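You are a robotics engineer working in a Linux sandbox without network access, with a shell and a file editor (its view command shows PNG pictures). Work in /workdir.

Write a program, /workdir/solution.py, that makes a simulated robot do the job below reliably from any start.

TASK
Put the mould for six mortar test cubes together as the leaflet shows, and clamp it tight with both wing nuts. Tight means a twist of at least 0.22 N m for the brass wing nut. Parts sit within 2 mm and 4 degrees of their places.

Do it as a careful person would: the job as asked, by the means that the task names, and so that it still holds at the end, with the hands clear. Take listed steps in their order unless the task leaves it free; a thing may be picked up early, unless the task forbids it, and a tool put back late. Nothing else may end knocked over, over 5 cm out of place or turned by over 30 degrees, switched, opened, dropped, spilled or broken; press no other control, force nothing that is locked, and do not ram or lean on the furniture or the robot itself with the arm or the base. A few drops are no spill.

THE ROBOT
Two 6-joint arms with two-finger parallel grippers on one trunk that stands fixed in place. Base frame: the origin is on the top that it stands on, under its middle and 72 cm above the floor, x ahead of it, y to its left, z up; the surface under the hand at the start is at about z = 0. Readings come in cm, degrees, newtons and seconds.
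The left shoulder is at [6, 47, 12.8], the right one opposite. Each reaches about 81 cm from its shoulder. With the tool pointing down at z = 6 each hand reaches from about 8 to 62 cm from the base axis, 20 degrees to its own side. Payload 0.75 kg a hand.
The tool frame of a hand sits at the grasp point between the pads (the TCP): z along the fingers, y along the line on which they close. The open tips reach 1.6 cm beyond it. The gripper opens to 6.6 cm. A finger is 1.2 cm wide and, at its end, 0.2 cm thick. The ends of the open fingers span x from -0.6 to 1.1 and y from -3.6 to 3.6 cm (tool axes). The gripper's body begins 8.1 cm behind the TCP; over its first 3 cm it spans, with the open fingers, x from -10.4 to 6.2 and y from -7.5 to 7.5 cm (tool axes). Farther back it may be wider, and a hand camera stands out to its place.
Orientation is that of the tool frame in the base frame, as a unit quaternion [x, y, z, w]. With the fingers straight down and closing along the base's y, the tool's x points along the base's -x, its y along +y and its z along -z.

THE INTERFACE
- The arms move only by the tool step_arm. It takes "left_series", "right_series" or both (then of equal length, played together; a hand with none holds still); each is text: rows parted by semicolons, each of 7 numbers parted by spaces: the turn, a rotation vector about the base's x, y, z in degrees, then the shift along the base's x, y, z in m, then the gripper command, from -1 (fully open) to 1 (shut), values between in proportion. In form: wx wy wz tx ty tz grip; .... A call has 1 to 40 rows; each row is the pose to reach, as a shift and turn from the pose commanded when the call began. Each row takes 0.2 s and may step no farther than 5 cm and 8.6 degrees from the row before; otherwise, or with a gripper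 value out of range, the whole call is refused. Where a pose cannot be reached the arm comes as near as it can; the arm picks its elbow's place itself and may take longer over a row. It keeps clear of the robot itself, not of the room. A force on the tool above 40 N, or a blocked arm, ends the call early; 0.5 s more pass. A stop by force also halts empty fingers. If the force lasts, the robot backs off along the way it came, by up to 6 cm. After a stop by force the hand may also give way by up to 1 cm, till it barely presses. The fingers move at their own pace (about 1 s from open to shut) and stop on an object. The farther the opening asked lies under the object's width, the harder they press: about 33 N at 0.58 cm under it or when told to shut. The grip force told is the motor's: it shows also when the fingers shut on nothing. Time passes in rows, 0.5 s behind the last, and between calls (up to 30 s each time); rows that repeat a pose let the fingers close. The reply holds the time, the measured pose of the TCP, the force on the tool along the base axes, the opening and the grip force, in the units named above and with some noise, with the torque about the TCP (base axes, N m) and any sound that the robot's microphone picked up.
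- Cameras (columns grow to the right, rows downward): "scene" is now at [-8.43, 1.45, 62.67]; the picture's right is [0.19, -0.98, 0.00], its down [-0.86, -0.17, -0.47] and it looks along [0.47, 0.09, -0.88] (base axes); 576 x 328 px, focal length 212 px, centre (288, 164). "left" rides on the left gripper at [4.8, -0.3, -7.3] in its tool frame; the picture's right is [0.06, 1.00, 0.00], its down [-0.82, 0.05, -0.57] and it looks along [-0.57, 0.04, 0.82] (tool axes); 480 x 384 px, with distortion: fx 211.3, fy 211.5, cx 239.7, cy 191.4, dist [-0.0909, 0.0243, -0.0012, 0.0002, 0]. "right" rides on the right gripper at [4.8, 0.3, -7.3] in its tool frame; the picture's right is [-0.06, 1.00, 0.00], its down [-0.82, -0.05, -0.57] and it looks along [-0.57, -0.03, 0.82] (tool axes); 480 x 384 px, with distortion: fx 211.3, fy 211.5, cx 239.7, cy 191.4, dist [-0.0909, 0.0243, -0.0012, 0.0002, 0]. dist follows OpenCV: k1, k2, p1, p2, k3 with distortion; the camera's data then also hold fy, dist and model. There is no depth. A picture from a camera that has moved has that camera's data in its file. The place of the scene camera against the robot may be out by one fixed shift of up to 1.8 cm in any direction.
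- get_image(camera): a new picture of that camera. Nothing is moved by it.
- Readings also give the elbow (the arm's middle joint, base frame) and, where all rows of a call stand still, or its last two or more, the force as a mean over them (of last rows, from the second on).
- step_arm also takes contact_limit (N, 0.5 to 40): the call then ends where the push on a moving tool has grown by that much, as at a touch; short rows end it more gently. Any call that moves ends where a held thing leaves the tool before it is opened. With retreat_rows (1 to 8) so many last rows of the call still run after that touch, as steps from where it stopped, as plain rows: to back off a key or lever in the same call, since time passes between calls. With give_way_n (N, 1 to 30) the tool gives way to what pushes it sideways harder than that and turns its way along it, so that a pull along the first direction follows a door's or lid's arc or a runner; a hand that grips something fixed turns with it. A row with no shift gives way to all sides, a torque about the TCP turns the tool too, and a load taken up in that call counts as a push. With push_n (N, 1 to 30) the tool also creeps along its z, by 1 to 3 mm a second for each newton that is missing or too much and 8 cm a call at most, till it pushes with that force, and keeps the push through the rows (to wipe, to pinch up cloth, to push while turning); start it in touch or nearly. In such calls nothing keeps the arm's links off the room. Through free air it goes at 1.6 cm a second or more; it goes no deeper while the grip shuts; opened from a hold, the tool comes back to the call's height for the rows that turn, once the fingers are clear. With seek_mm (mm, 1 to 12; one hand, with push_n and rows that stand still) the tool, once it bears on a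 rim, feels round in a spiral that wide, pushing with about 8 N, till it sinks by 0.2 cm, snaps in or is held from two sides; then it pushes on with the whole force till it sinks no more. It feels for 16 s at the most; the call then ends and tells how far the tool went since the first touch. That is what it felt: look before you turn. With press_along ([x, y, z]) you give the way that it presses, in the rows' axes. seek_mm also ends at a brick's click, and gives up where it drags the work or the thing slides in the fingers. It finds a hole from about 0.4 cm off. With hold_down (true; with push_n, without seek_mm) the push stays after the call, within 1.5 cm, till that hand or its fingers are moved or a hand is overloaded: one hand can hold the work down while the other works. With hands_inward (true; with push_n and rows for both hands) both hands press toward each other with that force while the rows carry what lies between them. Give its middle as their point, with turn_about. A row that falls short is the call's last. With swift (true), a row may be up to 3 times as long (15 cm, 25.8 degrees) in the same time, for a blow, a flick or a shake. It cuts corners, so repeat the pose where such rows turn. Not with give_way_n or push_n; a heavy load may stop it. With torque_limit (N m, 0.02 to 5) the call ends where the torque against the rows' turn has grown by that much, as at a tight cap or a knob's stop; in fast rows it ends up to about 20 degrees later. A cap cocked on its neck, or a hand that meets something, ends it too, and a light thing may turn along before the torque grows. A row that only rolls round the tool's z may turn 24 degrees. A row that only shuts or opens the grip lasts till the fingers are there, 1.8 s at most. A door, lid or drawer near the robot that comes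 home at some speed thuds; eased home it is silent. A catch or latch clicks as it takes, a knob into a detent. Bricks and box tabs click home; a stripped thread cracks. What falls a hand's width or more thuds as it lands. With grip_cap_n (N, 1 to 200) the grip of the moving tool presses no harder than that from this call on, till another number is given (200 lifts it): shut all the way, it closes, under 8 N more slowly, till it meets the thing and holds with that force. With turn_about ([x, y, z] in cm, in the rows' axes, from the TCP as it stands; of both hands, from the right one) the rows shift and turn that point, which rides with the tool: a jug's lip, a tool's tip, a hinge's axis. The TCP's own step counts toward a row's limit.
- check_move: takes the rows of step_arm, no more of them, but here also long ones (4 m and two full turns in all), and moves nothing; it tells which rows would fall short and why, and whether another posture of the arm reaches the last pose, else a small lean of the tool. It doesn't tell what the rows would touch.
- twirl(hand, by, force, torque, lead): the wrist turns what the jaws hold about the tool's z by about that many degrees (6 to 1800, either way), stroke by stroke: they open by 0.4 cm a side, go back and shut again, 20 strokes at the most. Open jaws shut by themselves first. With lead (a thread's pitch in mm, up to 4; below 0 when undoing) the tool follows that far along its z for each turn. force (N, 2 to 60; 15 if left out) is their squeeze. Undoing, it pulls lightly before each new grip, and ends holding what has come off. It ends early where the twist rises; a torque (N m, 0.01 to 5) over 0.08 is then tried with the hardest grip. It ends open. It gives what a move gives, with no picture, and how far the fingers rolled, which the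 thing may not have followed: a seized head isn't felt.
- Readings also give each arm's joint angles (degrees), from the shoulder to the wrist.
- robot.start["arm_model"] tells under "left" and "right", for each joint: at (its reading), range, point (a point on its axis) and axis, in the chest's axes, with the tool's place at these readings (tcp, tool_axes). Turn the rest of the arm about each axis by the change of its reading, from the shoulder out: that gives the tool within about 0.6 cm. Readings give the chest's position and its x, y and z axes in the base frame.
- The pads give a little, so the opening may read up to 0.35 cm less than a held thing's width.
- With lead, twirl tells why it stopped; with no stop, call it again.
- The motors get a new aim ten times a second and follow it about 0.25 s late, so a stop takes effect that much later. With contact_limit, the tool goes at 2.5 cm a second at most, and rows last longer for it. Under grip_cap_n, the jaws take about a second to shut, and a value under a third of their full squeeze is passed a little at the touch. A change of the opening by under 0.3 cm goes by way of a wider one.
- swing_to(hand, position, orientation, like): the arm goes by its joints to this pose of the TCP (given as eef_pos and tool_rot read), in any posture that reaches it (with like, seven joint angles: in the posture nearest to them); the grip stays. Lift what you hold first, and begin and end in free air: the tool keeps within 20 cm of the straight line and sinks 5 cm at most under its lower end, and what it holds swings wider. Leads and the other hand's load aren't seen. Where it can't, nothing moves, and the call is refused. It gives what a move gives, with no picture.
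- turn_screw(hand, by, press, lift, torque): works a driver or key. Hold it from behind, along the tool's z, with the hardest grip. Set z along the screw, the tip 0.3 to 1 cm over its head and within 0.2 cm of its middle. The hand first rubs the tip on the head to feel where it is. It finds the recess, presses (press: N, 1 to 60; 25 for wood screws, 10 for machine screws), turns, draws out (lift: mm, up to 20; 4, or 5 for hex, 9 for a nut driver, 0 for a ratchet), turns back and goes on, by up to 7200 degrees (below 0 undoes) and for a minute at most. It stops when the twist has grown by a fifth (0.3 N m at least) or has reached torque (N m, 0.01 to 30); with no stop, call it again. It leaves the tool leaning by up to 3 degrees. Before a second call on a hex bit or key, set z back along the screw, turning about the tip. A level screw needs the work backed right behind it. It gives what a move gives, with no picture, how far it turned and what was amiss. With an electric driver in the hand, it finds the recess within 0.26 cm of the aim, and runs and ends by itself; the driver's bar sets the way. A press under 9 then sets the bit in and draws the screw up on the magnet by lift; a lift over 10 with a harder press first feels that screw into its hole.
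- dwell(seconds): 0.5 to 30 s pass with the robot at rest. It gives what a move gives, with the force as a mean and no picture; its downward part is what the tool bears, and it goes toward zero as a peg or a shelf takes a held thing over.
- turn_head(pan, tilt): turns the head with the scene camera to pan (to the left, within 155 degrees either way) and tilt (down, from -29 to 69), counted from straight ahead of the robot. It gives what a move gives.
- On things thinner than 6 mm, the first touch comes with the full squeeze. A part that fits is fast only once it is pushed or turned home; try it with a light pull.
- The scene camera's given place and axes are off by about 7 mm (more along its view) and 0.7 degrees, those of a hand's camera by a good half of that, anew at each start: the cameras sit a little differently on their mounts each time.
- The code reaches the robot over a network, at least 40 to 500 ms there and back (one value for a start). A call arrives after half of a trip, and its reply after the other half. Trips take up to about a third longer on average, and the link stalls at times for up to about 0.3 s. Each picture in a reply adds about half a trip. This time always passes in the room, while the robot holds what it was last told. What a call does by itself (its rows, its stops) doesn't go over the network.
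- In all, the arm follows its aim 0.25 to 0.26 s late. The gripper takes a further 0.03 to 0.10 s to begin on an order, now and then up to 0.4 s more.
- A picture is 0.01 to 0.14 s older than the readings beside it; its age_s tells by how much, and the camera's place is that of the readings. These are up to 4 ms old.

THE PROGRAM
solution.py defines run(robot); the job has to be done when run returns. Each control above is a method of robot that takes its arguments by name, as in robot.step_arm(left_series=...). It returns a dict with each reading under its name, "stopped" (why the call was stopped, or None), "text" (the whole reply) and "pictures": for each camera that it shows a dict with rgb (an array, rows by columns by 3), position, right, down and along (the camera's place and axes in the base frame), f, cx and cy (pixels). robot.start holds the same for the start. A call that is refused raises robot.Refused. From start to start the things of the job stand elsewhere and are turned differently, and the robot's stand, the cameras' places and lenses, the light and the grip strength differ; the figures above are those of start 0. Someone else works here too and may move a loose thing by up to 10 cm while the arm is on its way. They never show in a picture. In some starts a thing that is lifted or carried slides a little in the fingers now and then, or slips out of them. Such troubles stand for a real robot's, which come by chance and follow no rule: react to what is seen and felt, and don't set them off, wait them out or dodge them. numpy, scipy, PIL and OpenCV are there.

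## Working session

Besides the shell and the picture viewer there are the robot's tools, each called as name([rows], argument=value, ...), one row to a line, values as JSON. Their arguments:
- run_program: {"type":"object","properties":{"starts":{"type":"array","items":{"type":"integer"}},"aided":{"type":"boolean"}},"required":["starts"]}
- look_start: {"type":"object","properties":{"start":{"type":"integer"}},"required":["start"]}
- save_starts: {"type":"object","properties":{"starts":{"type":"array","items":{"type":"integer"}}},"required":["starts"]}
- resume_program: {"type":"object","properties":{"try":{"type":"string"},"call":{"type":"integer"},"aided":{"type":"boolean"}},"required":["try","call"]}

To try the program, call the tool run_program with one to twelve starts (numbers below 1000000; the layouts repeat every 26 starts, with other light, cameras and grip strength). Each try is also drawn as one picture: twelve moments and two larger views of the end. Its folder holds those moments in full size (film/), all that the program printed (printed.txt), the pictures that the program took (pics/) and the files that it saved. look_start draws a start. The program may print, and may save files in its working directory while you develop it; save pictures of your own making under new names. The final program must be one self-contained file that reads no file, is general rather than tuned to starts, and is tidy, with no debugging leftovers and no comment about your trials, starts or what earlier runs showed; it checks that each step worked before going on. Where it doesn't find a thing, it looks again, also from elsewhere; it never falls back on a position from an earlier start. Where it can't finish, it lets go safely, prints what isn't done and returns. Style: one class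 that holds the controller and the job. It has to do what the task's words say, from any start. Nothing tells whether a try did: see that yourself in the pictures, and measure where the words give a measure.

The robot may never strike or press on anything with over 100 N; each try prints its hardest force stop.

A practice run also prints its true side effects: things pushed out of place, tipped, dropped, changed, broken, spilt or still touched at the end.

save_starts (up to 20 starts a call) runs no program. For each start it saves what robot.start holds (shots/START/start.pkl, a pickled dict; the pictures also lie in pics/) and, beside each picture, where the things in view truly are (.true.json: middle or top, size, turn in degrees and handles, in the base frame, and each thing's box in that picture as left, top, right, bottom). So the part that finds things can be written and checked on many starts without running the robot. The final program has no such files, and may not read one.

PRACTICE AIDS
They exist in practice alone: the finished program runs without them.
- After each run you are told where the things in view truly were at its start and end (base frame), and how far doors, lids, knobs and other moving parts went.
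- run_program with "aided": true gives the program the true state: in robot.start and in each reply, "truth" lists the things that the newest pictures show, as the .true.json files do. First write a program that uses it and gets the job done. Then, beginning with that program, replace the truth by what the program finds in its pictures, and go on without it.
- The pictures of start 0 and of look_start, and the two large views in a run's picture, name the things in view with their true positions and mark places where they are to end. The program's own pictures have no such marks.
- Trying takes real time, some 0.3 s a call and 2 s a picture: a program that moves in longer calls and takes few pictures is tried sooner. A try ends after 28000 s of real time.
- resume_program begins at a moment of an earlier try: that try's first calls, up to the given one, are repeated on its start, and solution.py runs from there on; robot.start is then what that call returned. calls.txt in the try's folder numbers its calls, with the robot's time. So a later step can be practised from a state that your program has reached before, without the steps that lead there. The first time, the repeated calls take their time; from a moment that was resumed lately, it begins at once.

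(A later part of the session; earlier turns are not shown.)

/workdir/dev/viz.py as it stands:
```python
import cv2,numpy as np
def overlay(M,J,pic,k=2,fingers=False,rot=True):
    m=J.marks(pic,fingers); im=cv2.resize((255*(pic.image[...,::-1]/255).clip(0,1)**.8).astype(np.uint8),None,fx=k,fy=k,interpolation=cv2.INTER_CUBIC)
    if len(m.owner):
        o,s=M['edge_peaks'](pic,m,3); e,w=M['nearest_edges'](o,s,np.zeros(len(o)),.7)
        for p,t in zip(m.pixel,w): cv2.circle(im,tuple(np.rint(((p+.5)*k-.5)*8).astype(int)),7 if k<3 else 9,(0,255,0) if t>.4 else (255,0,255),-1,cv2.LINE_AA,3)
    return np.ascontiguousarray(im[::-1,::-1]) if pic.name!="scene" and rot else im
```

```bash
cd /workdir; cat src/p2_core.py
```

```text
# ---------------------------------------------------------------------------- the job

WOBBLE = np.repeat([0.08, 0.2 * DEG], 3)
ON_TABLE = np.array([1.2, 1.2, 0.01, 0.001, 0.001, 5 * DEG])
IN_RACK = np.array([0.05, 0.05, 0.02, 0.8 * DEG, 0.2 * DEG, 0.8 * DEG])
IN_HAND = np.array([0.1, 0.06, 0.1, 1.5 * DEG, 2 * DEG, 1.2 * DEG])
SEATED = np.array([0.04, 0.04, 0.02, 0.3 * DEG, 0.3 * DEG, 0.3 * DEG])
SLID = np.array([0.5, 0.06, 0.5, 1.5 * DEG, 10 * DEG, 1.2 * DEG])
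ON_STUD = np.array([0.02, 0.02, 0.1, 0.3 * DEG, 0.3 * DEG, 6 * DEG])
NUT_FOOT, STROKE_END, TIGHT_NM = 7.0, 100 * DEG, 0.6
STOCK = {'plate': 1, 'rack': 1, 'middle wall': 1, 'outer wall': 2, 'yoke': 2, 'nut': 2}
PAD, WIDE_OPEN, STEEPEST = np.array([0.3, 0, 1.1]), 6.6, 56


def new_grip(pose, width, pad=PAD, cost=0.0):
    """A way to hold a thing: the tool's pose in the thing's frame."""
    return Record(pose=pose, width=width, opening=min(WIDE_OPEN, width + 1.6), pad=pad, cost=cost)


def handling(body, pinches, height, leans, pad=PAD, **rest):
    """How a kind of part is held: by a block of it, from above across the first of the pinches, or in any way.

    Over its seat the tool leans by steepest degrees at most; the part is brought to the height over, begins to
    engage at enter and is let go at release; fingers opened to tamp push it on.  Its outline hardly changes in the
    turns rolls, and not at all upside down if it flips.  It comes upright when set down with one of the tilts.
    """
    middle, half = body.mean(0), np.ptp(body, axis=0) / 2
    usual = [new_grip(hand_at(height * Z, (half_turn - 90 * pinches[0][0]) * DEG, lean * DEG) @ level(*-pad),
                      2 * half @ pinches[0], pad) for lean in leans for half_turn in (0, 180)]
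    long, other = half > 5, []
    for axis, sign, angle in product(pinches, (1, -1), range(0, 360, 15 if long.any() else 5)):
        ahead = turn(axis * angle * DEG) @ np.roll(axis, 1)
        place = middle - np.clip(4 * ahead, -1, 1) * (half - 1.15).clip(0) * ~long
        for offset in (0, 0.7, -0.7, 1.4, -1.4) if long.any() else (0,):
            pose = frame(np.c_[np.cross(sign * axis, ahead), sign * axis, ahead], place + offset * long)
            other.append(new_grip(pose @ level(*-PAD), 2 * half @ axis, cost=10 + 10 * abs(offset)))
    return Record(**{'usual': usual, 'other': other, 'height': height, 'flips': False, 'tilts': (0,), **rest})


WALL = handling(block(0.6, 9.5, 5), (X, Z), 3.1, range(-30, 31, 5), steepest=36, over=8.5, enter=1.6, release=-0.2,
                tamp=0.0, rolls=(Y, 2), flips=True)
HANDLING = {
    'middle wall': WALL,
    'outer wall': WALL,
    'partition': handling(block(2.75, 0.3, 5), (X, Y, Z), 3.5, range(0, 46, 3), steepest=47, over=7.8, enter=5.0,
                          release=2.0, tamp=3.0, rolls=(Y, 4), flips=True),
    'yoke': handling(block(7.6, 1.2, 1.8, 0.8), (Y, Z), 1.05, range(0, 31, 5), steepest=36, over=3.6, enter=2.1,
                     release=0.2, tamp=1.4, rolls=(X, 4)),
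    'nut': handling(block(2, 0.55, 2.04, 1.24), (X,), 1.7, range(0, 31, 5), 0.45 * Z, steepest=2, over=3.0, enter=1.3,
                    rolls=(X, 12), tilts=(0, 25, -25))}
HANDLING['nut'].other += [new_grip(hand_at(0.75 * Z, (half_turn + yaw) * DEG, lean * DEG) @ level(*-PAD), 1.6,
                                   cost=20 + abs(yaw) / 3)
                          for half_turn, yaw, lean in product((0, 180), range(-30, 31, 15), range(-30, 31, 15))]


class MouldJob:
    """The controller of both arms, what it believes about the room, and the steps of the job."""

    def __init__(self, robot):
        self.robot = robot
        self.random = np.random.default_rng(0)
        self.state, self.covariance = np.zeros(0), np.zeros((0, 0))
        self.scene_error = self.more_state(np.repeat([0.8, 0.6 * DEG], 3))
        self.arms = {name: self.new_arm(name, side) for name, side in (('left', 1), ('right', -1))}
        self.left, self.right = self.arms.values()
        self.things = []
        self.table_chroma = {}
        self.read(robot.start)

    # ------------------------------------------------------------------------ belief

    def more_state(self, spread):
        span = slice(len(self.state), len(self.state) + len(spread))
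        self.state, self.covariance = np.pad(self.state, (0, len(spread))), np.pad(self.covariance, (0, len(spread)))
        self.covariance[span, span] = np.diag(np.square(spread))
        return span

    def new_arm(self, name, side):
        start = self.robot.start
        model, chest = start['arm_model'][name], np.array(start['chest position']) * Z
        tool = frame(Rotation.from_quat(start[name + '_tool_rot']).as_matrix(), start[name + '_eef_pos'])
        return Record(name=name, side=side, home=np.radians(model['at'])[JOINTS],
                      limits=np.radians(model['range'])[JOINTS], points=np.array(model['point'])[JOINTS] + chest,
                      axes=unit(np.array(model['axis'])[JOINTS]), shoulder=model['point'][1] + chest,
                      home_tool=frame(Rotation.from_matrix(np.transpose(model['tool_axes'])).as_matrix(),
                                      model['tcp'] + chest),
                      mount=inverse(tool) @ camera_frame(start['pictures'][name]),
                      offsets=self.more_state(np.array([1.8, 1.2, 1.2, 3.5, 2.2, 1.8]) * DEG),
                      mount_error=self.more_state([0.3, 0.3, 0.5] + [0.4 * DEG] * 3), wobble=self.more_state(WOBBLE),
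                      band=DEAD_BAND, sag=SAG, aim=None, grip=-1.0, seen_from=tool, load=None, hold=None)

    def read(self, reply):
        """Take in a reply; the joint angles are sharpened with the tool's pose, which is read more finely."""
        self.reply = reply
        for name, arm in self.arms.items():
            joints = np.radians(reply[name + '_joint angles'])[JOINTS]
            told = frame(Rotation.from_quat(reply[name + '_tool_rot']).as_matrix(), reply[name + '_eef_pos'])
            pose, twists = forward(arm, joints)
            weights = np.repeat([0.012, 0.05 * DEG], 3) ** -2.0
            arm.joints = joints + condition(np.zeros(6), np.eye(6) * (0.035 * DEG) ** 2, tool_jacobian(pose, twists),
                                            gap(told, pose), weights)[0]
            arm.opening = reply[name + '_opening']

    def linked(self, pose, jacobian, span):
        """Follow a frame by the small step that a span of the state holds."""
        pose, jacobian = pose @ nudge(self.state[span]), jacobian.copy()
        jacobian[:, span] += adjoint(pose)
        return pose, jacobian

    def locate(self, item):
        """The true pose of a tool or a thing, and its twist for each entry of the state."""
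        jacobian = np.zeros((6, len(self.state)))
        if item is None:
            return SAME, jacobian
        if hasattr(item, 'joints'):
            pose, jacobian[:, item.offsets] = forward(item, item.joints + self.state[item.offsets])
            return self.linked(pose, jacobian, item.wobble)
        pose, jacobian = self.locate(item.parent)
        pose, jacobian = self.linked(pose @ item.pivot, jacobian, item.span)
        return pose @ item.rest, jacobian

    def pose(self, item):
        return self.locate(item)[0]

    def locate_camera(self, picture):
        if picture.arm is None:
            return self.linked(picture.told, np.zeros((6, len(self.state))), picture.error)
        pose, jacobian = self.locate(picture.arm)
        return self.linked(pose @ picture.arm.mount, jacobian, picture.arm.mount_error)

    def new_thing(self, kind, parent, pose, spread):
        thing = Record(number=len(self.things), kind=kind, shape=SHAPES[kind], span=self.more_state(np.zeros(6)),
                       rested=None, rank=0, waits=kind in HANDLING)
        self.things.append(thing)
        self.put(thing, parent, pose, spread)
        return thing

    def put(self, thing, parent, pose, spread, pivot=None):
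        """Believe afresh that a thing has this pose on its parent, unsure by spread about the pivot."""
        pivot = level(*pose[:3, 3]) if pivot is None else pivot
        thing.parent, thing.pivot, thing.rest, thing.lost = parent, pivot, inverse(pivot) @ pose, False
        self.state[thing.span] = self.covariance[thing.span] = self.covariance[:, thing.span] = 0
        self.doubt(thing.span, spread)

    def lose(self, thing):
        """Break off the present attempt, since a thing is not where it is believed to be."""
        self.put(thing, None, self.pose(thing), ON_TABLE)
        thing.lost = True
        for arm in self.arms.values():
            arm.load = None if arm.load is thing else arm.load
        raise InterruptedError(f'the {thing.kind} is not where it should be')

    def doubt(self, span, spread, axes=np.eye(3)):
        root = np.kron(np.eye(2), axes) * spread
        self.covariance[span, span] += root @ root.T

    def all_of(self, kind):
        return [thing for thing in self.things if thing.kind == kind]

    # ------------------------------------------------------------------------ seeing

    def snap(self, arm=None):
        """A new picture from an arm's camera, or from the scene camera."""
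        name = arm.name if arm else 'scene'
        data = self.robot.get_image(camera=name)['pictures'][name]
        lens = Record(fx=data['f'], fy=data.get('fy', data['f']), cx=data['cx'], cy=data['cy'],
                      distortion=np.array(data.get('dist', np.zeros(5)), float))
        picture = Record(arm=arm, lens=lens, told=camera_frame(data), error=self.scene_error, subject=None,
                         image=cv2.GaussianBlur(data['rgb'].astype(np.float32), (0, 0), 0.6))
        if arm:
            arm.joints = backward(arm, picture.told @ inverse(arm.mount), arm.joints)
        for each in self.arms.values():
            self.age_wobble(each)
        height, width = picture.image.shape[:2]
        pixels = np.mgrid[4:width:8, 4:height:8].reshape(2, -1).T
        colours = picture.image[pixels[:, 1], pixels[:, 0]]
        red, blue = chroma(colours).T
        wood = self.on_bench(ground(lens, picture.told, pixels, 0)) & (colours.max(1) > 70)
        wood &= (-0.5 < blue) & (blue < -0.06) & (-0.06 < red) & (red < 0.32)
        if wood.sum() > 40:
            self.table_chroma[name] = np.median(chroma(colours[wood]), 0)
        picture.table = self.table_chroma.get(name, np.array([0.1, -0.18]))
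        picture.hands = [part for each in self.arms.values() if each is not arm for part in self.hand(each)]
        return picture

    def age_wobble(self, arm):
        """The part of a hand's error that the joint offsets leave over fades as the hand moves on."""
        tool = forward(arm, arm.joints)[0]
        kept = np.exp(-np.linalg.norm(gap(tool, arm.seen_from) * np.repeat([1, 15], 3)) / 20 - 0.005)
        arm.seen_from = tool
        self.state[arm.wobble] *= kept
        self.covariance[arm.wobble] *= kept
        self.covariance[:, arm.wobble] *= kept
        self.doubt(arm.wobble, WOBBLE * np.sqrt(1 - kept ** 2))

    @staticmethod
    def on_bench(points):
        return (points[..., 0] > -3) & (points[..., 0] < 60) & (np.abs(points[..., 1]) < 62)

    def hand(self, arm):
        tool, jacobian = self.locate(arm)
        return [(body, pose, jacobian) for body, pose in hand_bodies(tool, arm.opening)]

    def marks(self, picture, with_fingers=False):
        """Points on the edges that the picture should show, and how each moves with the state."""
        camera, camera_jacobian = self.locate_camera(picture)
        things = [thing for thing in self.things if not thing.lost]
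        bodies = [(thing.shape, *self.locate(thing)) for thing in things]
        fingers = self.hand(picture.arm)[:2] if picture.arm else []
        blockers = bodies + fingers + picture.hands
        subjects = [(thing.number, body) for thing, body in zip(things, bodies)
                    if picture.subject in (None, thing.number, self.family(thing.number))]
        size, columns = np.array(picture.image.shape[1::-1]), []
        for owner, (body, pose, jacobian) in subjects + [(-1, finger) for finger in fingers if with_fingers]:
            view = inverse(camera) @ pose
            eye = inverse(view)[:3, 3]
            points = body.point + body.radius[:, None] * unit(np.cross(body.along, eye - body.point))
            rays, seen = unit(eye - points), apply(view, points)
            facing = np.c_[(body.face * rays).sum(1), (body.other_face * rays).sum(1)]
            pixels = project(picture.lens, seen)
            tangents = (project(picture.lens, apply(view, points + 0.01 * body.along)) - pixels) * 100
            wanted = np.arange(len(points)) * 0.618 % 1 < np.linalg.norm(tangents, axis=1) * body.spacing / 4
            wanted &= (body.radius != 0) | (facing.max(1, initial=0) > 0.05) | (owner < 0)
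            i = np.flatnonzero(wanted & (seen[:, 2] > 2) & ((pixels > 4) & (pixels < size - 5)).all(1))
            outline = (body.radius[i] != 0) | (facing[i].min(1, initial=0) < 0)
            outward = np.where((outline & (body.kind[i] != HOLE))[:, None], body.face[i], 0) + body.other_face[i]
            outward = np.where(body.radius[i, None] != 0, points[i] - body.point[i], outward)
            outward = body.face[i] if owner < 0 else outward
            slopes = np.stack([project(picture.lens, apply(view, points[i] + 0.001 * axis)) - pixels[i]
                               for axis in np.eye(3)], -1) * 1000
            normals = unit(tangents[i, ::-1] * (1, -1))
            gradients = np.einsum('np,npi->ni', normals, slopes)
            signs = np.sign((gradients * outward).sum(1, keepdims=True) + 1e-12)
            gradients, points = signs * gradients @ pose[:3, :3].T, apply(pose, points[i])
            columns.append((np.full(len(i), owner), body.number[i] + 1000 * len(columns), body.kind[i],
                            np.full(len(i), body.colour), outline, points, seen[i, 2], pixels[i], normals * signs,
                            np.c_[gradients, np.cross(points, gradients)] @ (jacobian - camera_jacobian)))
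        names = 'owner', 'edge', 'kind', 'colour', 'outline', 'point', 'depth', 'pixel', 'normal', 'rows'
        marks = Record(**{name: np.concatenate(column) for name, column in zip(names, zip(*columns))})
        keep = np.ones(len(marks.owner), bool)
        for body, pose, _ in blockers:
            i, local = np.flatnonzero(keep & (marks.owner >= 0)), inverse(pose)
            keep[i] = ~hidden(body, apply(local, camera[:3, 3]), apply(local, marks.point[i]))
        i = np.flatnonzero(keep)
        a, b = i[cKDTree(marks.pixel[i]).query_pairs(5, output_type='ndarray')].T
        apart = np.abs(((marks.pixel[a] - marks.pixel[b]) * marks.normal[a]).sum(1))
        clash = (marks.edge[a] != marks.edge[b]) & (np.abs((marks.normal[a] * marks.normal[b]).sum(1)) > 0.95)
        clash &= (apart > 0.25) & (apart < 2.8)
        crowded = np.isin(np.arange(len(keep)), np.r_[a[clash], b[clash]])
        keep &= ~crowded | marks.outline
        _, which, counts = np.unique(marks.edge * keep, return_inverse=True, return_counts=True)
        noise = np.where(crowded, 1.0, 0.25) + (0.015 * picture.lens.fx / marks.depth) ** 2
        marks.weight = 1 / noise / np.maximum(1, counts[which] / 4)
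        marks.say = np.where(marks.outline, 1, 0.4) / np.maximum(1, counts[which] / 4)
        marks.blur = (0.035 * picture.lens.fx / marks.depth)[:, None]
        return Record(**{name: column[keep] for name, column in vars(marks).items()})

    def family(self, owner):
        """The number of the thing that carries this one, or its own."""
        parent = self.things[owner].parent if owner >= 0 else None
        return getattr(parent, 'number', owner)

    def lock_on(self, picture, marks, reach):
        """Move the state to where the marks meet edges, one rigid group after the other."""
        offsets, scores = edge_peaks(picture, marks, reach)
        offsets = offsets + (marks.rows @ self.state)[:, None]
        families = np.array([self.family(owner) for owner in range(len(self.things))] + [-1])[marks.owner]
        groups = sorted((families == f for f in set(families)), key=lambda group: -group.sum())
        groups += [(marks.owner == owner) for owner in set(marks.owner) if self.family(owner) != owner]
        mean, covariance = self.state, self.covariance
        for group in groups:
            i = np.flatnonzero(group)
            i = i[::1 + len(i) // 400]
            if len(i) < 8:
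                continue
            rows, guess = marks.rows[i], mean
            root = np.linalg.cholesky(covariance + 1e-11 * np.eye(len(mean)))
            spread = rows @ root
            if (spread ** 2).sum(1).mean() > 0.8:
                columns = np.arange(scores.shape[1]) + np.rint(2 * rows @ (mean - self.state))[:, None].astype(int)
                shifted = np.take_along_axis(scores[i], columns.clip(0, scores.shape[1] - 1), 1)
                shifted[(columns < 0) | (columns >= scores.shape[1])] = 0
                guess = mean + root @ best_guess(spread, shifted, reach, self.random)
            for width in (2.0, 1.4, 1.0):
                values, trust = nearest_edges(offsets[i], scores[i], rows @ guess, width)
                guess, narrower = condition(mean, covariance, rows, values, trust * marks.weight[i] / width ** 2 / 2)
            if trust.mean() > 0.42:
                mean, covariance = guess, narrower
        self.state = mean

    def match(self, picture, start, with_fingers):
        """The belief that a picture leads to from a first guess, and how well each thing's edges are then met."""
        mean, covariance, self.state = self.state, self.covariance, start
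        result = Record(state=mean, covariance=covariance, merit=-np.inf, spread=0,
                        shown=np.zeros(len(self.things) + 1), support=np.zeros(len(self.things) + 1))
        marks = self.marks(picture, with_fingers)
        if len(marks.owner) >= 8:
            result.spread = np.percentile(np.sqrt(((marks.rows @ covariance) * marks.rows).sum(1)), 98)
        if result.spread > 0.9:
            self.lock_on(picture, marks, int(np.clip(3.5 * result.spread + 3, 6, 45)))
        for widths in ((2.0, 1.5, 1.2), (1.2, 1.0, 0.8), (0.8, 0.7)):
            marks = self.marks(picture, with_fingers)
            if len(marks.owner) < 8:
                break
            offsets, scores = edge_peaks(picture, marks, 4)
            offsets = offsets + (marks.rows @ self.state)[:, None]
            slots, count = marks.owner % len(result.shown), len(result.shown)
            result.shown = np.bincount(slots, minlength=count)
            for width in widths:
                values, trust = nearest_edges(offsets, scores, marks.rows @ self.state, width)
                near = nearest_edges(offsets, scores, marks.rows @ self.state, np.hypot(width, marks.blur))[1]
                result.support = np.bincount(slots, near * marks.say, count) / np.bincount(slots, marks.say, count).clip(1)
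                accepted = ((result.support > 0.4) & (result.shown >= 8))[slots]
                self.state, result.covariance = condition(mean, covariance, marks.rows, values,
                                                          trust * marks.weight * accepted)
            result.state, result.merit = self.state, ((trust - 0.45) * marks.say).sum()
        self.state = mean
        return result

    def fit(self, picture, thing=None, with_fingers=False):
        """Update the belief from a picture; with a thing, from several first guesses and only if that is met."""
        self.seen = self.match(picture, self.state, with_fingers)
        for tries in range(12 if thing and self.seen.spread > 1.5 else 0):
            if self.seen.support[thing.number] > 0.76 or tries > 2 and thing is not self.plate and self.met(thing):
                break
            start = self.random.multivariate_normal(self.state, self.covariance, check_valid='ignore')
            self.seen = max(self.seen, self.match(picture, start, with_fingers), key=lambda result: result.merit)
        if thing is None or self.met(thing):
            self.state, self.covariance = self.seen.state, self.seen.covariance

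    def look(self, arm, thing=None, with_fingers=False):
        picture = self.snap(arm)
        self.fit(picture, thing, with_fingers)
        return picture

    def keep(self, picture, thing):
        """Make a hand camera's picture usable for one thing after the hand has moved on."""
        picture.told, picture.error = self.locate_camera(picture)[0], self.more_state(WOBBLE)
        picture.hands, picture.arm, picture.subject = picture.hands + self.hand(picture.arm)[:2], None, thing.number
        return picture

    def choose(self, pictures, thing, parent, poses, spread):
        """Believe that the thing has that one of the poses which fits the pictures best."""
        state, covariance, outcomes = self.state, self.covariance, []
        for pose in poses:
            self.state, self.covariance, seen = state.copy(), covariance.copy(), []
            self.put(thing, parent, pose, spread, pivot=pose @ level(*thing.shape.middle))
            for picture in pictures:
                self.fit(picture)
                seen.append(self.seen)
            shown = sum(each.shown for each in seen)
            support = sum(each.support * each.shown for each in seen) / shown.clip(1)
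            outcomes.append(((shown * (support - 0.45))[thing.number], self.state, self.covariance, thing.pivot,
                             thing.rest, Record(shown=shown, support=support)))
        self.note('choose', thing.kind, np.array([outcome[0] for outcome in outcomes]).round().astype(int))
        _, self.state, self.covariance, thing.pivot, thing.rest, self.seen = max(outcomes, key=lambda each: each[0])

    def met(self, thing):
        """Whether the last picture showed the thing where it is believed to be."""
        enough = 0.49 if thing.shape.colour in ('shiny', 'grey') else 0.68
        return self.seen.shown[thing.number] >= 12 and self.seen.support[thing.number] > enough

    def view_for(self, picture, kind):
        """A picture's camera, and a mask of what has the colour of a kind of thing and is not yet explained."""
        camera, colour = self.locate_camera(picture)[0], SHAPES[kind].colour
        mask = likeness('bright' if colour == 'shiny' else colour, picture.image, picture.table).astype(np.float32)
        solid = (mask > 0.5).astype(np.uint8)
        if kind == 'rack':
            brush = np.ones((round(3.3 * picture.lens.fx / max(camera[2, 3], 10)) | 1,) * 2, np.uint8)
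            solid[cv2.dilate(cv2.morphologyEx(solid, cv2.MORPH_OPEN, brush), brush) > 0] = 0
        if kind == 'nut':
            _, blobs, sizes, centres = cv2.connectedComponentsWithStats(solid)
            depths = apply(inverse(camera), ground(picture.lens, camera, np.nan_to_num(centres), 1))[:, 2]
            solid[(sizes[:, cv2.CC_STAT_AREA] * (depths / picture.lens.fx) ** 2 > 16)[blobs]] = 0
        for thing in self.all_of(kind):
            points = apply(inverse(camera) @ self.pose(thing), thing.shape.cloud)
            points = points[points[:, 2] > 0.5 * np.linalg.norm(points, axis=1)]
            if len(points) and not thing.lost:
                outline = cv2.convexHull(project(picture.lens, points).round().astype(np.int32))
                for image in (mask, solid):
                    cv2.polylines(cv2.fillConvexPoly(image, outline, 0), [outline], True, 0, 2)
        return Record(lens=picture.lens, camera=camera, pixels=np.argwhere(solid)[:, ::-1],
                      mask=cv2.GaussianBlur(np.pad(mask[1:-1, 1:-1], 1), (0, 0), 0.7))

    def seeds(self, views, height, near):
        """Points that the masks cover: at a height for one view, at any height for several."""
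        seeds = [np.zeros((0, 3))]
        for view in views:
            heights = height if len(views) == 1 else self.random.uniform(0.2, 7.5, 30000)
            if len(view.pixels):
                seeds.append(ground(view.lens, view.camera, self.random.choice(view.pixels, 30000), heights))
        seeds = self.random.permutation(np.vstack(seeds))
        seeds = seeds[self.on_bench(seeds) & (near is None or np.hypot(*(seeds[:, :2] - near[:2]).T) < 18)][:30000]
        if len(views) > 1 and len(seeds):
            cover = sum(sample(view.mask, project(view.lens, apply(inverse(view.camera), seeds))[None])[0]
                        for view in views)
            seeds = seeds[np.argsort(-cover.round(), kind='stable')]
        return seeds[:5000]

    def search(self, pictures, kind, near=None, tumbled=False):
        """Likely poses of a kind of thing, best first, each with its score; one picture finds it only on the table."""
        body, views = SHAPES[kind], [self.view_for(picture, kind) for picture in pictures]
        middles, aloft = np.mean(body.blocks, 1), tumbled and len(views) > 1
        seeds = self.seeds(views, body.half.min() if tumbled else middles[:, 2].mean(), near)
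        if not len(seeds):
            return []
        rests = CUBE_TURNS[np.abs(CUBE_TURNS[:, 2]) @ body.half < 3] if tumbled else np.eye(3)[None]
        rotations = Rotation.from_rotvec(self.random.uniform(-np.pi, np.pi, (len(seeds), 1)) * Z).as_matrix()
        rotations = rotations @ self.random.choice(rests, len(seeds))
        centres = seeds + (rotations @ (body.middle - self.random.choice(middles, len(seeds)))[..., None])[..., 0]
        levers = np.sqrt((body.half ** 2).sum() - body.half ** 2)
        steps = (1.5, 1.0, 0.6, 0.4, 0.25, 0.15)
        for step in (*np.repeat(steps, 1 + aloft), 0):
            lowest = (rotations[:, 2] @ (body.corners - body.middle).T).min(1)
            centres[:, 2] = np.maximum(centres[:, 2] * aloft, -lowest)
            origins = centres - rotations @ body.middle
            scores = np.mean([contrast(view, body.blocks, rotations, origins) for view in views], 0)
            extents = (rotations * body.half @ np.swapaxes(rotations, 1, 2)).reshape(-1, 9)
            best = distinct(scores * self.on_bench(centres), np.c_[centres, extents * aloft],
                            np.median(body.half) / 2 if aloft else 2.2)
            found = [(scores[i], frame(rotations[i], origins[i])) for i in best]
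            jitter = self.random.normal(size=(100 * len(best), 6)) * step
            jitter[:len(best)] = 0
            centres, rotations = np.tile(centres[best], (100, 1)) + jitter[:, :3], np.tile(rotations[best], (100, 1, 1))
            turns = jitter[:, 3:] / levers if aloft else jitter[:, 5:] * rotations[:, 2] * 1.5 / body.half.max()
            rotations = rotations @ Rotation.from_rotvec(turns).as_matrix()
        return found
```

```bash
cd /workdir; cat dev/wrap.py; cat solution.py; cat dev/lg.sh dev/ev.sh
```

```text
"""dev-only: builds the program from src/, adds logging, overlays, checkpoints"""
import os
os.environ['OMP_NUM_THREADS']=os.environ['OPENBLAS_NUM_THREADS']='1'
import sys,pickle,time,glob,traceback,copy
sys.path.insert(0,'/workdir/dev')
SRC=''.join(open(f).read() for f in sorted(glob.glob('/workdir/src/p*.py')))
exec(compile(SRC,'built.py','exec'))
from viz import overlay
cv2.setNumThreads(1)
np.set_printoptions(precision=2,suppress=True,linewidth=250,floatmode='fixed')
D6=np.repeat([1,DEG],3)
ALL={**SHAPES,'f1':FINGERS[1],'f-1':FINGERS[-1],'gripper':GRIPPER,'trunk':TRUNK}; IDS={id(v):k for k,v in ALL.items()}
class P(pickle.Pickler):
    def persistent_id(s,o):
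        if id(o) in IDS: return IDS[id(o)]
        if isinstance(o,np.ndarray) and o.dtype==np.float32 and o.ndim==3: return 'image'
class U(pickle.Unpickler):
    def persistent_load(s,k): return ALL.get(k)
def save(o,f): P(open(f,'wb')).dump(o)
def unsave(f): return U(open(f,'rb')).load()
class Proxy:
    def __init__(s,r): s.r=r; s.n=0; s.start=r.start; s.Refused=r.Refused; s.last=None; s.truth=r.start.get('truth')
    def __getattr__(s,k):
        def f(**kw):
            s.n+=1; o=getattr(s.r,k)(**kw); s.last=o
            if k=='check_move': print(s.n,'CHECK',o['text'][:200].replace('\n',' '),file=open('checks.txt','a'))
            pass; s.truth=o.get('truth') or s.truth; return o
        return f
def upgrade(s):
    for t in s.things:
        t.shape=SHAPES[t.kind]; t.__dict__.setdefault('rested',None); t.__dict__.setdefault('rank',0); t.__dict__.setdefault('waits',t.kind in HANDLING and getattr(t.parent,'kind','')!='plate')
    for a in s.arms.values(): a.__dict__.setdefault('hold',None)
class Dev(MouldJob):
    SKIP=('robot','log','reply','drops')
    drops=()
    def __init__(s,robot,resume=None):
        open('built.py','w').write(SRC); os.makedirs('ov',exist_ok=True); s.log=open('log.txt','w',buffering=1); p=Proxy(robot)
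        if resume:
            d=unsave(resume); d=d[0] if isinstance(d,tuple) else d; p.n=d.pop('calls'); s.__dict__.update(d); s.robot=p; s.reply=robot.start; upgrade(s)
            p.start=dict(p.start); p.start['head pan, tilt']=getattr(s,'head',None) or p.start['head pan, tilt']
        else: super().__init__(p); s.head=robot.start['head pan, tilt']
    def note(s,*a): print(s.robot.n,'t%.0f'%s.reply.get('clock',0),*[('%.2f'%x if isinstance(x,float) else str(np.array(x)).replace('\n','') if isinstance(x,list) else x) for x in a],file=s.log)
    def dump(s): return dict({k:v for k,v in s.__dict__.items() if k not in s.SKIP and not callable(v)},calls=s.robot.n)
    def checkpoint(s,label):
        s.send(s.left,[s.left.aim]*2)
        save(s.dump(),f'{label}.pkl'); s.note('CHECKPOINT',label)
    def play(s,arm,path,**k):
        if arm.load and path and s.drops and s.drops[0][0]==arm.load.kind and not k.get('pressing') and len(s.drops[0])>2:
            # dev only: open the fingers after some cm of path, as a stand-in for a slip
            pts=np.array([forward(arm,q)[0][:3,3] for q in [arm.joints]+path]); d=np.cumsum(np.linalg.norm(np.diff(pts,axis=0),axis=1))
            if d[-1]>=s.drops[0][1]:
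                n=int(np.searchsorted(d,s.drops[0][1]))+1; how=s.drops.pop(0); super().play(arm,path[:n]); s.note('INDUCED DROP',str(how),s.pose(arm)[:3,3])
                t=arm.load; arm.load=None
                if len(how)>2: s.move(arm,level(*how[2][:3])@about(s.pose(t)[:3,3],s.pose(t)[:3,:3]@np.radians(how[2][3:]))@s.pose(arm))
                s.set_fingers(arm,min(6.6,arm.hold.grip.width+.8)); s.send(arm,[arm.aim]*3); s.set_fingers(arm,0); s.lose(t)
            s.drops[0][1]-=d[-1]
        o=super().play(arm,path,**k)
        if path:
            r=s.reply; s.note(' mv',arm.name[0],len(path),'P' if k.get('pressing') else '','at',s.pose(arm)[:3,3],'err',gap(forward(arm,arm.joints)[0],forward(arm,path[-1])[0])/D6,'dq',(arm.joints-path[-1])/DEG,'F',r[arm.name+'_contact_force'],o or '')
        return o
    def send(s,arm,aims,**k):
        # dev only: (kind, cm) or (kind, cm, ) opens the fingers on the move, as a stand-in for a slip
        if arm.load and s.drops and len(s.drops[0])==2 and s.drops[0][0] in (arm.load.kind,arm.load.number):
            pts=np.array([forward(arm,q)[0][:3,3] for q in [arm.aim]+list(aims)]); d=np.cumsum(np.linalg.norm(np.diff(pts,axis=0),axis=1))
            if d[-1]>=s.drops[0][1] and len(aims)>8:
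                n=min(int(np.searchsorted(d,s.drops[0][1])),len(aims)-3); how=s.drops.pop(0); aims=aims[:n+3]; key=arm.name+'_series'
                a=s.series(arm,aims,1.0)[key].split(';'); b=s.series(arm,aims,grip_command(arm.hold.grip.width+.7))[key].split(';')
                s.read(s.robot.step_arm(**{key:';'.join(a[:n]+b[n:]+b[-1:]*2)})); arm.aim=aims[-1]; s.note('INDUCED DROP',str(how),s.pose(arm)[:3,3]); print('induced',how[0])
                return super().send(arm,[arm.aim]*6)
            s.drops[0][1]-=d[-1]
        return super().send(arm,aims,**k)
    def read(s,reply):
        super().read(reply)
        if hasattr(s,'things') and reply.get('text') and any(w in reply['text'] for w in('sound','short','heard','thud','click')): s.note('TEXT',[l for l in reply['text'].split('\n') if any(w in l for w in('sound','short','heard','thud','click'))].__repr__()[:400])
    def lose(s,t):
        s.note('LOST',t.kind,t.number,s.pose(t)[:3,3],[f.name for f in traceback.extract_stack()[-6:-1]],s.reply.get('stopped')); print(s.robot.n,'lost',t.kind,traceback.extract_stack()[-2].name); super().lose(t)
    def snap(s,arm=None):
        p=super().snap(arm); p.name=arm.name if arm else 'scene'; p.n=s.robot.n; p.rgb=cv2.imencode('.png',s.robot.last['pictures'][p.name]['rgb'])[1]; return p
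    def sup(s): return ' '.join('%s%d:%.0f/%d'%(t.kind[:2],t.number,100*s.seen.support[t.number],s.seen.shown[t.number]) for t in s.things if s.seen.shown[t.number]>=12)
    def fit(s,pic,thing=None,with_fingers=False):
        if getattr(s,'choosing',0): return super().fit(pic,thing,with_fingers)
        t0=time.process_time(); T0=s.locate_camera(pic)[0]
        save((s.dump(),pic,thing,with_fingers,s.robot.truth),f'ov/{pic.n:04d}.pkl')
        super().fit(pic,thing,with_fingers)
        held=[f'{a.name[0]}-held {s.state[a.load.span]/D6}' for a in s.arms.values() if a.load]
        s.note(' see',pic.name[0],'%.1fs'%(time.process_time()-t0),'jump',gap(s.locate_camera(pic)[0],T0)/D6,s.sup(),*held,'NOTMET' if thing and not s.met(thing) else '')
        cv2.imwrite(f'ov/{pic.n:04d}.jpg',overlay(globals(),s,pic,2,with_fingers),[1,88])
    def choose(s,pics,thing,parent,poses,spread):
        save((s.dump(),pics,thing,(parent,poses,spread),s.robot.truth),f'ov/{pics[-1].n:04d}c.pkl'); t0=time.process_time()
        s.choosing=1; super().choose(pics,thing,parent,poses,spread); s.choosing=0
        s.note(' chose','%.1fs'%(time.process_time()-t0),s.sup())
        for pic in pics: cv2.imwrite(f'ov/{pic.n:04d}.jpg',overlay(globals(),s,pic,2),[1,88])
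def go(robot,fn,resume=None,drops=()):
    J=Dev(robot,resume); J.drops=[list(d) for d in drops]
    try: fn(J)
    except Exception: print(" < ".join(f.name for f in traceback.extract_tb(sys.exc_info()[2])[::-1]),repr(sys.exc_info()[1])); J.note('EXC',traceback.format_exc())
    print('end call',J.robot.n,'t%.0f'%J.reply['clock'],'cpu%.0f'%time.process_time())
def load(path):
    """offline: the job as it was just before a picture was fitted (or pictures chosen from)"""
    o=unsave(path); J=MouldJob.__new__(MouldJob); J.__dict__.update(o[0]); J.note=print; J.truth=o[-1]; upgrade(J); pic=o[1]
    if isinstance(pic,dict):
        pic=Record(**pic); pic.arm=J.arms.get(pic.arm); pic.error=J.scene_error; pic.subject=None; pic.name=pic.arm.name if pic.arm else 'scene'
        pic.hands=[part for each in J.arms.values() if each is not pic.arm for part in J.hand(each)]
    for p in pic if isinstance(pic,list) else [pic]: p.image=cv2.GaussianBlur(cv2.imdecode(p.rgb,1).astype(np.float32),(0,0),0.6)
    return (J,pic)+tuple(o[2:-1])
def which_start(): return int(os.getcwd().split('start')[-1]) if 'start' in os.getcwd() else os.getcwd()
def which(robot):
    for n in range(40):
        s=pickle.load(open(f'/workdir/shots/{n}/start.pkl','rb'))
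        if np.abs(np.array(s['pictures']['scene']['position'])-robot.start['pictures']['scene']['position']).max()<.02: return n
import sys; sys.path.insert(0,'/workdir/dev')
from wrap import *
S={38:[('middle wall',9),('partition',28)],15:[('nut',8,(4,-3,-3,50,0,0))],31:[('outer wall',20),('partition',9)],30:[],
   14:[('partition',6),('yoke',12)],18:[('outer wall',14),('nut',16)],19:[('partition',18),('partition',11)],20:[]}
def job(J,n):
    if n in (30,20):
        old=J.fit_yokes
        def yokes():
            old()
            for y,a in zip(J.all_of('yoke'),(5,-3.5) if n==30 else (-6,3)):
                seat=level(0,np.sign((inverse(J.pose(J.plate))@J.pose(y))[1,3])*STUD_Y,YOKE_FOOT)
                with suppress(InterruptedError): J.square_up(y,seat@level(yaw=a*DEG))
                J.put(y,J.plate,seat,SEATED); J.note('INDUCED yaw',a)
        J.fit_yokes=yokes
    if n==20:
        old2=J.fit_partitions
        def parts():
            t=J.all_of('partition')[0]; t.rest=level(z=-.25)@t.rest@about(t.shape.middle,np.pi/2*Y); old2()
        J.fit_partitions=parts
    J.run()
def run(robot):
    n=which_start(); go(robot,lambda J:job(J,n),drops=S[n])
#!/bin/bash
# lg.sh RUN FROM TO : compact log
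awk -v a=$2 -v b=$3 '$1+0>=a && $1+0<=b' /workdir/runs/$1/log.txt | sed -E 's/ dq \[[^]]*\]//; s/ [0-9.]+s jump \[[^]]*\]//; s/ +/ /g; s/\[ /[/g; s/([ [-])0\./\1./g' | cut -c1-${4:-210}
#!/bin/bash
# ev.sh RUN FROM TO [width]: events only
/workdir/dev/lg.sh $1 $2 $3 400 | grep -v " see \| mv .*\] $\|leads\| found \| chose \| choose " | sed -E 's/ t[0-9]+ / /; s/stopped in row [0-9]+ \((left|right) hand\): //; s/ \(the readings.*//; s/; the commanded.*//; s/ err \[[^]]*\]//' | cut -c1-${4:-130}
```

```bash
cd /workdir; dev/lg.sh 028_start38 880 1010 170 | head -150
```

```text
881 t1914 choose nut [34]
881 t1914 chose .8s pa4:79/84 pa5:41/12 pa6:50/78 pa7:72/24 mi10:84/134 ou11:69/30 ou12:78/102 yo13:86/179 nu16:86/83
881 t1914 nut [-.05 .01 .41 .08 .15 -130.20]
881 t1914 yoke .86 .03
883 t1918 see r pl0:86/53 pa3:84/73 pa4:61/19 pa6:38/32 pa7:66/24 mi10:54/26 ou11:71/101 ou12:80/101 yo13:86/186 nu16:85/82 
884 t1921 mv r 2 at [25.66 -11.25 9.44] err [.02 .06 -.15 -.11 -.02 -.06] F [-8.10 -12.30 -2.10] 
888 t1930 choose nut [35]
888 t1930 chose .6s pa4:75/86 pa6:56/88 pa7:60/16 mi10:82/130 ou11:67/25 ou12:79/95 yo13:84/174 nu16:86/86
888 t1930 nut [-.06 .00 .36 .16 -.07 50.41]
888 t1930 yoke .84 .04
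890 t1934 see r pl0:86/55 pa3:82/74 pa4:47/13 pa6:40/33 pa7:66/24 mi10:63/32 ou11:65/104 ou12:80/97 yo13:86/179 nu16:84/85 
891 t1937 mv r 2 at [25.63 -11.31 9.71] err [-.01 -.00 .19 .15 .04 -.10] F [2.10 2.40 -8.10] 
896 t1942 choose nut [35]
896 t1942 chose .8s pl0:86/72 pa3:78/42 pa6:37/32 pa7:65/27 pa8:89/15 pa9:89/12 mi10:74/95 ou11:66/99 ou12:80/43 yo13:84/163 yo14:76/57 nu15:75/19 nu16:88/83
896 t1942 nut [-.02 -.03 .38 -.23 -.07 29.80]
896 t1942 yoke .84 .04
898 t1945 see r pl0:86/72 pa3:78/41 pa6:36/32 pa7:62/27 pa8:89/15 pa9:90/12 mi10:75/95 ou11:61/98 ou12:80/43 yo13:85/161 yo14:76/57 nu15:76/19 nu16:88/83 
899 t1947 mv r 2 at [25.66 -11.38 9.51] err [-.01 -.05 -.04 -.26 -.09 .01] F [-7.20 -13.90 -3.50] 
903 t1957 choose nut [33]
903 t1957 chose .7s pa4:81/86 pa6:62/88 pa7:75/20 mi10:85/133 ou11:63/26 ou12:83/94 yo13:84/180 nu16:85/83
903 t1957 nut [-.05 .01 .30 .06 .18 -129.57]
903 t1957 yoke .84 .04
905 t1962 see r pl0:83/54 pa3:82/73 pa4:59/16 pa6:38/32 pa7:66/24 pa8:89/13 mi10:62/29 ou11:71/101 ou12:79/99 yo13:85/183 nu16:86/82 
910 t1974 choose nut [36]
910 t1974 chose .6s pa4:78/82 pa5:43/12 pa6:59/85 pa7:73/31 mi10:86/141 ou11:63/28 ou12:81/90 yo13:85/176 nu16:87/85
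910 t1974 nut [-.04 -.00 .22 .12 -.05 55.15]
910 t1974 yoke .85 .04
912 t1978 see r pl0:85/45 pa3:79/76 pa4:65/35 pa6:37/34 pa7:67/20 mi10:47/15 ou11:71/102 ou12:80/127 yo13:83/166 nu16:83/83 
917 t1984 choose nut [33]
917 t1984 chose 1.0s pl0:86/54 pa3:82/73 pa4:58/16 pa6:34/37 pa7:67/24 pa8:89/13 mi10:61/26 ou11:71/106 ou12:80/102 yo13:85/179 nu16:84/83
917 t1984 nut [-.01 -.04 .30 -.18 -.12 49.40]
917 t1984 yoke .85 .04
919 t1987 see r pl0:86/54 pa3:82/73 pa4:58/18 pa6:34/38 pa7:63/23 pa8:89/13 mi10:60/26 ou11:69/102 ou12:80/101 yo13:85/179 nu16:83/83 
923 t1997 choose nut [33]
923 t1997 chose .7s pa4:80/86 pa6:55/87 pa7:74/20 mi10:85/131 ou11:65/25 ou12:79/95 yo13:84/175 nu16:85/83
923 t1997 nut [-.05 .00 .18 -.02 .17 -130.08]
923 t1997 yoke .84 .04
925 t2001 see r pl0:86/53 pa3:82/72 pa4:63/20 pa6:34/35 pa7:68/23 mi10:56/24 ou11:70/101 ou12:83/101 yo13:86/180 nu16:86/82 
930 t2007 choose nut [34]
930 t2007 chose .9s pl0:83/64 pa3:83/65 pa6:31/41 pa7:65/26 mi10:68/40 ou11:69/108 ou12:81/82 yo13:86/175 yo14:84/27 nu16:86/82
930 t2007 nut [-.02 -.03 .21 .18 -.27 -137.18]
930 t2007 yoke .86 .04
932 t2010 see r pl0:85/64 pa3:85/65 pa6:34/41 pa7:69/26 mi10:70/38 ou11:66/107 ou12:81/84 yo13:87/175 yo14:84/26 nu16:87/82 
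936 t2020 choose nut [32]
936 t2020 chose .7s pa4:76/86 pa6:53/87 pa7:65/18 mi10:83/131 ou11:64/25 ou12:81/97 yo13:84/175 nu16:84/83
936 t2020 nut [-.05 .00 .12 .15 -.02 49.94]
936 t2020 yoke .84 .05
938 t2024 see r pl0:74/53 pa3:82/73 pa4:60/17 pa6:32/35 pa7:63/23 mi10:60/26 ou11:72/101 ou12:80/101 yo13:85/183 nu16:86/83 
942 t2034 choose nut [35]
942 t2034 chose .7s pa4:80/86 pa5:42/12 pa6:55/87 pa7:73/21 mi10:85/133 ou11:63/25 ou12:78/96 yo13:84/175 nu16:87/83
942 t2034 nut [-.05 .00 .05 .07 .11 -128.95]
942 t2034 yoke .84 .05
944 t2038 see r pl0:89/53 pa3:83/74 pa4:62/20 pa6:33/35 pa7:67/22 mi10:57/24 ou11:68/100 ou12:81/104 yo13:84/181 nu16:85/82 
945 t2040 mv r 2 at [25.68 -11.43 9.14] err [.02 -.15 -.08 -.05 .22 .08] F [1.20 1.60 4.30] 
946 t2042 mv r 2 at [25.67 -11.29 9.11] err [.01 -.01 -.11 -.26 .13 .08] F [-3.80 -9.70 -1.10] 
950 t2051 choose nut [33]
950 t2051 chose .7s pa4:73/84 pa5:19/12 pa6:53/94 pa7:68/20 mi10:87/131 ou11:70/29 ou12:81/88 yo13:86/181 nu16:84/86
950 t2051 nut [-.05 -.01 -.01 .18 -.06 49.83]
950 t2051 yoke .86 .05
952 t2055 see r pl0:70/53 pa3:79/72 pa4:55/16 pa6:30/41 pa7:62/23 mi10:65/29 ou11:68/104 ou12:80/104 yo13:85/175 nu16:87/83 
956 t2069 choose nut [-20]
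956 t2069 chose .6s pa4:80/86 pa6:57/93 pa7:66/13 mi10:86/129 ou11:70/21 ou12:81/96 yo13:84/175 nu16:21/83
956 t2069 choose nut [-20 -19 -19 -4 24 -18 -18 -9]
956 t2069 chose 5.0s pa4:80/86 pa6:58/94 pa7:66/13 mi10:86/129 ou11:70/21 ou12:81/95 yo13:84/182 nu16:82/64
956 t2069 nut [-.03 -.03 -.05 .13 -.05 -38.23]
956 t2069 yoke .84 .06
958 t2077 see r pl0:88/63 pa3:81/29 pa4:72/26 pa5:90/12 pa6:34/46 mi10:75/48 ou11:72/73 ou12:78/107 yo13:86/177 yo14:90/31 nu16:88/82 
959 t2080 mv r 2 at [25.62 -11.25 9.09] err [-.06 .03 -.04 -.06 -.17 -.05] F [8.30 14.20 -1.60] 
963 t2087 choose nut [-23]
963 t2087 chose .9s pa4:74/83 pa6:54/88 pa7:67/25 mi10:86/136 ou11:69/33 ou12:81/84 yo13:85/173 nu16:18/85
963 t2087 choose nut [-23 -19 -19 -15 7 -21 -15 -4]
963 t2087 chose 5.2s pa4:74/83 pa6:55/89 pa7:67/25 mi10:87/135 ou11:69/33 ou12:83/83 yo13:85/181 nu16:56/64
963 t2087 LOST nut 16 [25.74 -11.23 6.91] ['fill' 'mount' 'screw_down' 'unhand_nut' 'expect'] None
964 t2097 mv l 14 at [24.99 21.86 34.27] err [-.02 -.15 .27 .12 -.01 -.23] F [-8.00 10.50 -13.00] 
965 t2102 mv r 19 at [24.88 -22.21 34.51] err [-.11 -.21 .52 .89 -.54 -.26] F [-1.80 .70 -9.40] 
967 t2103 see s pl0:47/48 mi10:82/53 ou11:86/60 ou12:83/48 yo13:78/33 yo14:81/29 
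967 t2103 leads [[.64 29.18 -12.03 2.00] [.55 25.74 -11.23 2.00] [.43 31.21 -12.04 .76] [.24 29.80 -13.78 .76] [.20 28.64 -10.27 .76] [.16 27.41 -12.46 .76] [.24 32.62 -1
969 t2113 mv r 31 at [30.82 -17.45 13.21] err [.07 -.11 -.15 -.10 .12 .10] F [1.10 3.10 6.80] 
971 t2114 see r pl0:69/87 pa3:51/27 pa4:90/12 pa6:14/19 mi10:69/63 ou11:60/53 ou12:86/60 yo13:75/104 yo14:83/73 nu15:79/18 
972 t2118 mv r 13 at [29.70 -11.25 14.42] err [.02 .04 -.18 -.09 -.01 .18] F [-10.50 -17.50 -5.20] 
973 t2118 see r pl0:87/53 pa3:85/18 pa4:59/23 pa6:43/28 mi10:54/20 ou11:56/79 ou12:77/116 yo13:74/142 yo14:89/23 
974 t2123 mv r 13 at [23.64 -12.63 13.66] err [-.05 .02 .31 .17 .10 -.36] F [6.60 14.50 2.00] 
975 t2123 see r pl0:44/45 pa3:76/20 pa5:71/13 pa6:48/50 pa7:56/70 pa8:60/53 mi10:79/155 ou11:84/93 ou12:66/61 yo13:57/91 
975 t2123 found [[.91 25.15 -11.01 8.17] [.89 25.36 -11.27 8.53] [.89 25.94 -11.54 8.35] [.89 26.23 -11.45 8.19]]
975 t2123 choose nut [65 34 -27 -16 -1 -8 2 -6 -25 -27 -6 57 68 -4 -8 2 7 23 10 -31 -24 -16 68 68 67 50 -12 -19 1 19 14 -17 -29 -7 -5 66 64 11 -9 -9 -3 8 -7 -11 -16 -22 -
975 t2123 chose 25.2s nu16:86/166
975 t2123 chosen True .86 [-.93 -.36 -.01 25.68 .36 -.93 .02 -11.26 -.01 .01 1.00 6.97]
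976 t2123 see r pl0:89/42 pa3:77/20 pa5:73/13 pa6:42/41 pa7:61/69 pa8:62/54 mi10:78/153 ou11:85/95 ou12:74/50 yo13:77/77 nu16:85/59 
978 t2162 mv r 34 at [25.77 -11.34 11.85] err [.10 -.09 -.12 -.16 -.14 .31] F [3.50 3.00 5.60] 
980 t2167 mv l 14 at [19.94 8.14 13.05] err [-.13 .19 .03 -.20 -.01 .06] F [.40 -1.70 6.90] 
981 t2167 see l pl0:83/59 pa2:90/14 pa6:68/14 pa7:90/14 pa8:69/28 pa9:79/66 mi10:82/95 ou11:89/71 ou12:77/108 yo13:86/75 yo14:89/202 nu15:85/78 nu16:74/26 
982 t2167 choose nut [31]
982 t2167 chose 1.2s pl0:61/70 pa3:90/13 pa4:59/28 pa5:90/14 pa6:43/15 pa7:60/28 pa8:88/15 pa9:90/12 mi10:83/89 ou11:73/83 ou12:81/87 yo13:84/174 yo14:87/98 nu15:79/24 nu
982 t2167 nut [-.03 -.02 -.04 -.04 .20 154.95]
984 t2172 see r pl0:74/69 pa2:75/12 pa3:90/19 pa4:47/14 pa5:90/15 pa6:37/23 mi10:82/104 ou11:77/38 ou12:80/108 yo13:87/162 yo14:89/58 nu15:75/26 nu16:88/75 
985 t2175 mv r 6 at [25.66 -11.22 9.10] err [.01 .05 -.03 -.19 -.12 -.06] F [2.20 1.70 6.30] 
989 t2184 choose nut [-22]
989 t2184 chose .8s pa4:72/83 pa5:16/12 pa6:53/92 pa7:65/23 mi10:86/132 ou11:72/30 ou12:83/86 yo13:84/175 nu16:20/86
989 t2184 choose nut [-21 -19 -18 -14 4 -19 -15 -9]
989 t2184 chose 6.4s pa4:72/83 pa5:17/12 pa6:52/92 pa7:65/23 mi10:86/132 ou11:71/30 ou12:83/86 yo13:85/182 nu16:52/63
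989 t2184 LOST nut 16 [25.66 -11.27 6.97] ['fill' 'mount' 'screw_down' 'unhand_nut' 'expect'] None
990 t2196 mv l 14 at [25.06 21.99 34.01] err [.05 -.01 .01 .14 .07 -.15] F [-8.10 10.90 -13.60] 
991 t2201 mv r 19 at [24.73 -22.25 34.58] err [-.27 -.26 .59 .95 -.45 -.08] F [-4.30 -2.30 -11.00] 
993 t2202 see s pl0:45/48 mi10:82/53 ou11:86/60 ou12:78/48 yo13:79/33 yo14:81/29 
993 t2202 leads [[.73 29.12 -11.94 2.00] [.55 25.66 -11.27 2.00] [.54 31.30 -12.75 2.00] [.20 27.33 -11.57 .76] [.26 29.76 -13.72 .76] [.21 29.39 -10.13 .76] [.27 33.10 -
995 t2211 mv r 31 at [30.66 -17.37 13.21] err [-.04 -.13 -.15 -.57 .22 -.03] F [.70 2.20 6.40] 
997 t2212 see r pl0:70/86 pa3:51/27 pa4:88/13 pa6:13/19 mi10:67/63 ou11:63/53 ou12:86/61 yo13:75/105 yo14:85/73 nu15:77/18 
998 t2217 mv r 13 at [29.58 -11.16 14.26] err [-.03 .04 -.34 .11 .26 .11] F [-10.30 -16.90 -5.10] 
999 t2217 see r pl0:88/53 pa3:86/18 pa4:61/23 pa6:41/27 mi10:61/22 ou11:61/78 ou12:79/115 yo13:75/143 yo14:87/24 
1000 t2222 mv r 13 at [23.61 -12.48 13.69] err [-.01 .09 .34 .38 .17 .05] F [6.40 14.20 1.80] 
1001 t2222 see r pl0:44/45 pa3:74/20 pa5:69/13 pa6:47/48 pa7:59/68 pa8:60/58 mi10:79/157 ou11:72/105 ou12:63/60 yo13:56/91 
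1001 t2222 found [[.90 25.97 -11.26 7.31] [.87 26.14 -11.43 7.98] [.87 25.42 -11.33 8.38] [.87 26.16 -11.36 8.08]]
1001 t2222 choose nut [4 2 8 16 12 -9 -8 -7 9 0 1 -3 -9 13 11 15 -8 -14 3 6 2 0 0 -20 0 -12 -7 20 64 63 -16 -18 -32 18 17 10 16 -6 -1 -18 -3 12 10 4 -18 -16 -6 7 -8 64 65
1001 t2222 chose 25.7s nu16:84/167
1001 t2222 chosen True .84 [-.94 -.34 -.01 25.67 .34 -.94 .02 -11.28 -.01 .02 1.00 6.99]
1002 t2222 see r pl0:88/42 pa3:70/20 pa5:69/12 pa6:44/39 pa7:58/65 pa8:58/58 mi10:79/157 ou11:84/99 ou12:75/50 yo13:78/77 nu16:84/59 
1004 t2261 mv r 34 at [25.59 -11.21 11.91] err [-.08 .03 -.06 -.27 -.04 .18] F [2.70 2.50 6.40] 
1006 t2266 mv l 14 at [19.92 8.08 12.90] err [-.14 .12 -.11 -.23 .01 .21] F [.90 -2.80 7.10] 
1007 t2266 see l pl0:83/60 pa2:85/17 pa6:76/14 pa7:89/14 pa8:66/28 pa9:79/66 mi10:78/97 ou11:89/72 ou12:77/107 yo13:86/76 yo14:88/204 nu15:87/80 nu16:75/26 
1008 t2266 choose nut [32]
1008 t2266 chose .9s pl0:70/70 pa3:90/13 pa4:59/28 pa5:90/14 pa6:49/19 pa7:59/29 pa8:87/15 pa9:89/12 mi10:84/84 ou11:71/82 ou12:80/84 yo13:83/178 yo14:88/98 nu15:78/24 nu
1008 t2266 nut [-.02 -.01 -.04 -.05 .16 156.04]
1010 t2271 see r pl0:72/69 pa2:82/12 pa3:90/19 pa4:46/15 pa5:78/24 pa6:39/22 mi10:82/104 ou11:77/37 ou12:82/109 yo13:87/159 yo14:89/61 nu15:79/26 nu16:87/75 
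```

```bash
cd /workdir; ls runs/028_start38 | head -30; sed -n '947,965p' runs/028_start38/calls.txt | cut -c1-420; tail -5 runs/028_start38/printed.txt | cut -c1-300
```

```text
built.py
calls.txt
checks.txt
film
film.png
log.txt
ov
partitions.pkl
pics
printed.txt
ready.pkl
solution.py
walls.pkl
yokes.pkl
947 2043.1 s step_arm
948 2049.4 s step_arm
949 2050.8 s step_arm
950 2051.0 s get_image
951 2055.2 s step_arm
952 2055.4 s get_image
953 2058.0 s step_arm
954 2067.1 s step_arm
955 2068.9 s step_arm
956 2069.1 s get_image
957 2077.3 s step_arm
958 2077.4 s get_image
959 2079.5 s step_arm
960 2081.0 s step_arm
961 2085.4 s step_arm
962 2087.1 s step_arm
963 2087.2 s get_image
964 2097.4 s step_arm
965 2102.2 s step_arm
1023 lost nut expect
1050 lost nut expect
1096 lost nut expect
Stopped, as the right arm was stopped on its way: stopped in row 5 (right hand): the force on the tool passed its limit at 41 N (the readings are from after the stop); the commanded pose is now the measured one. Not done: the wing nuts.
end call 1143 t2688 cpu753
```

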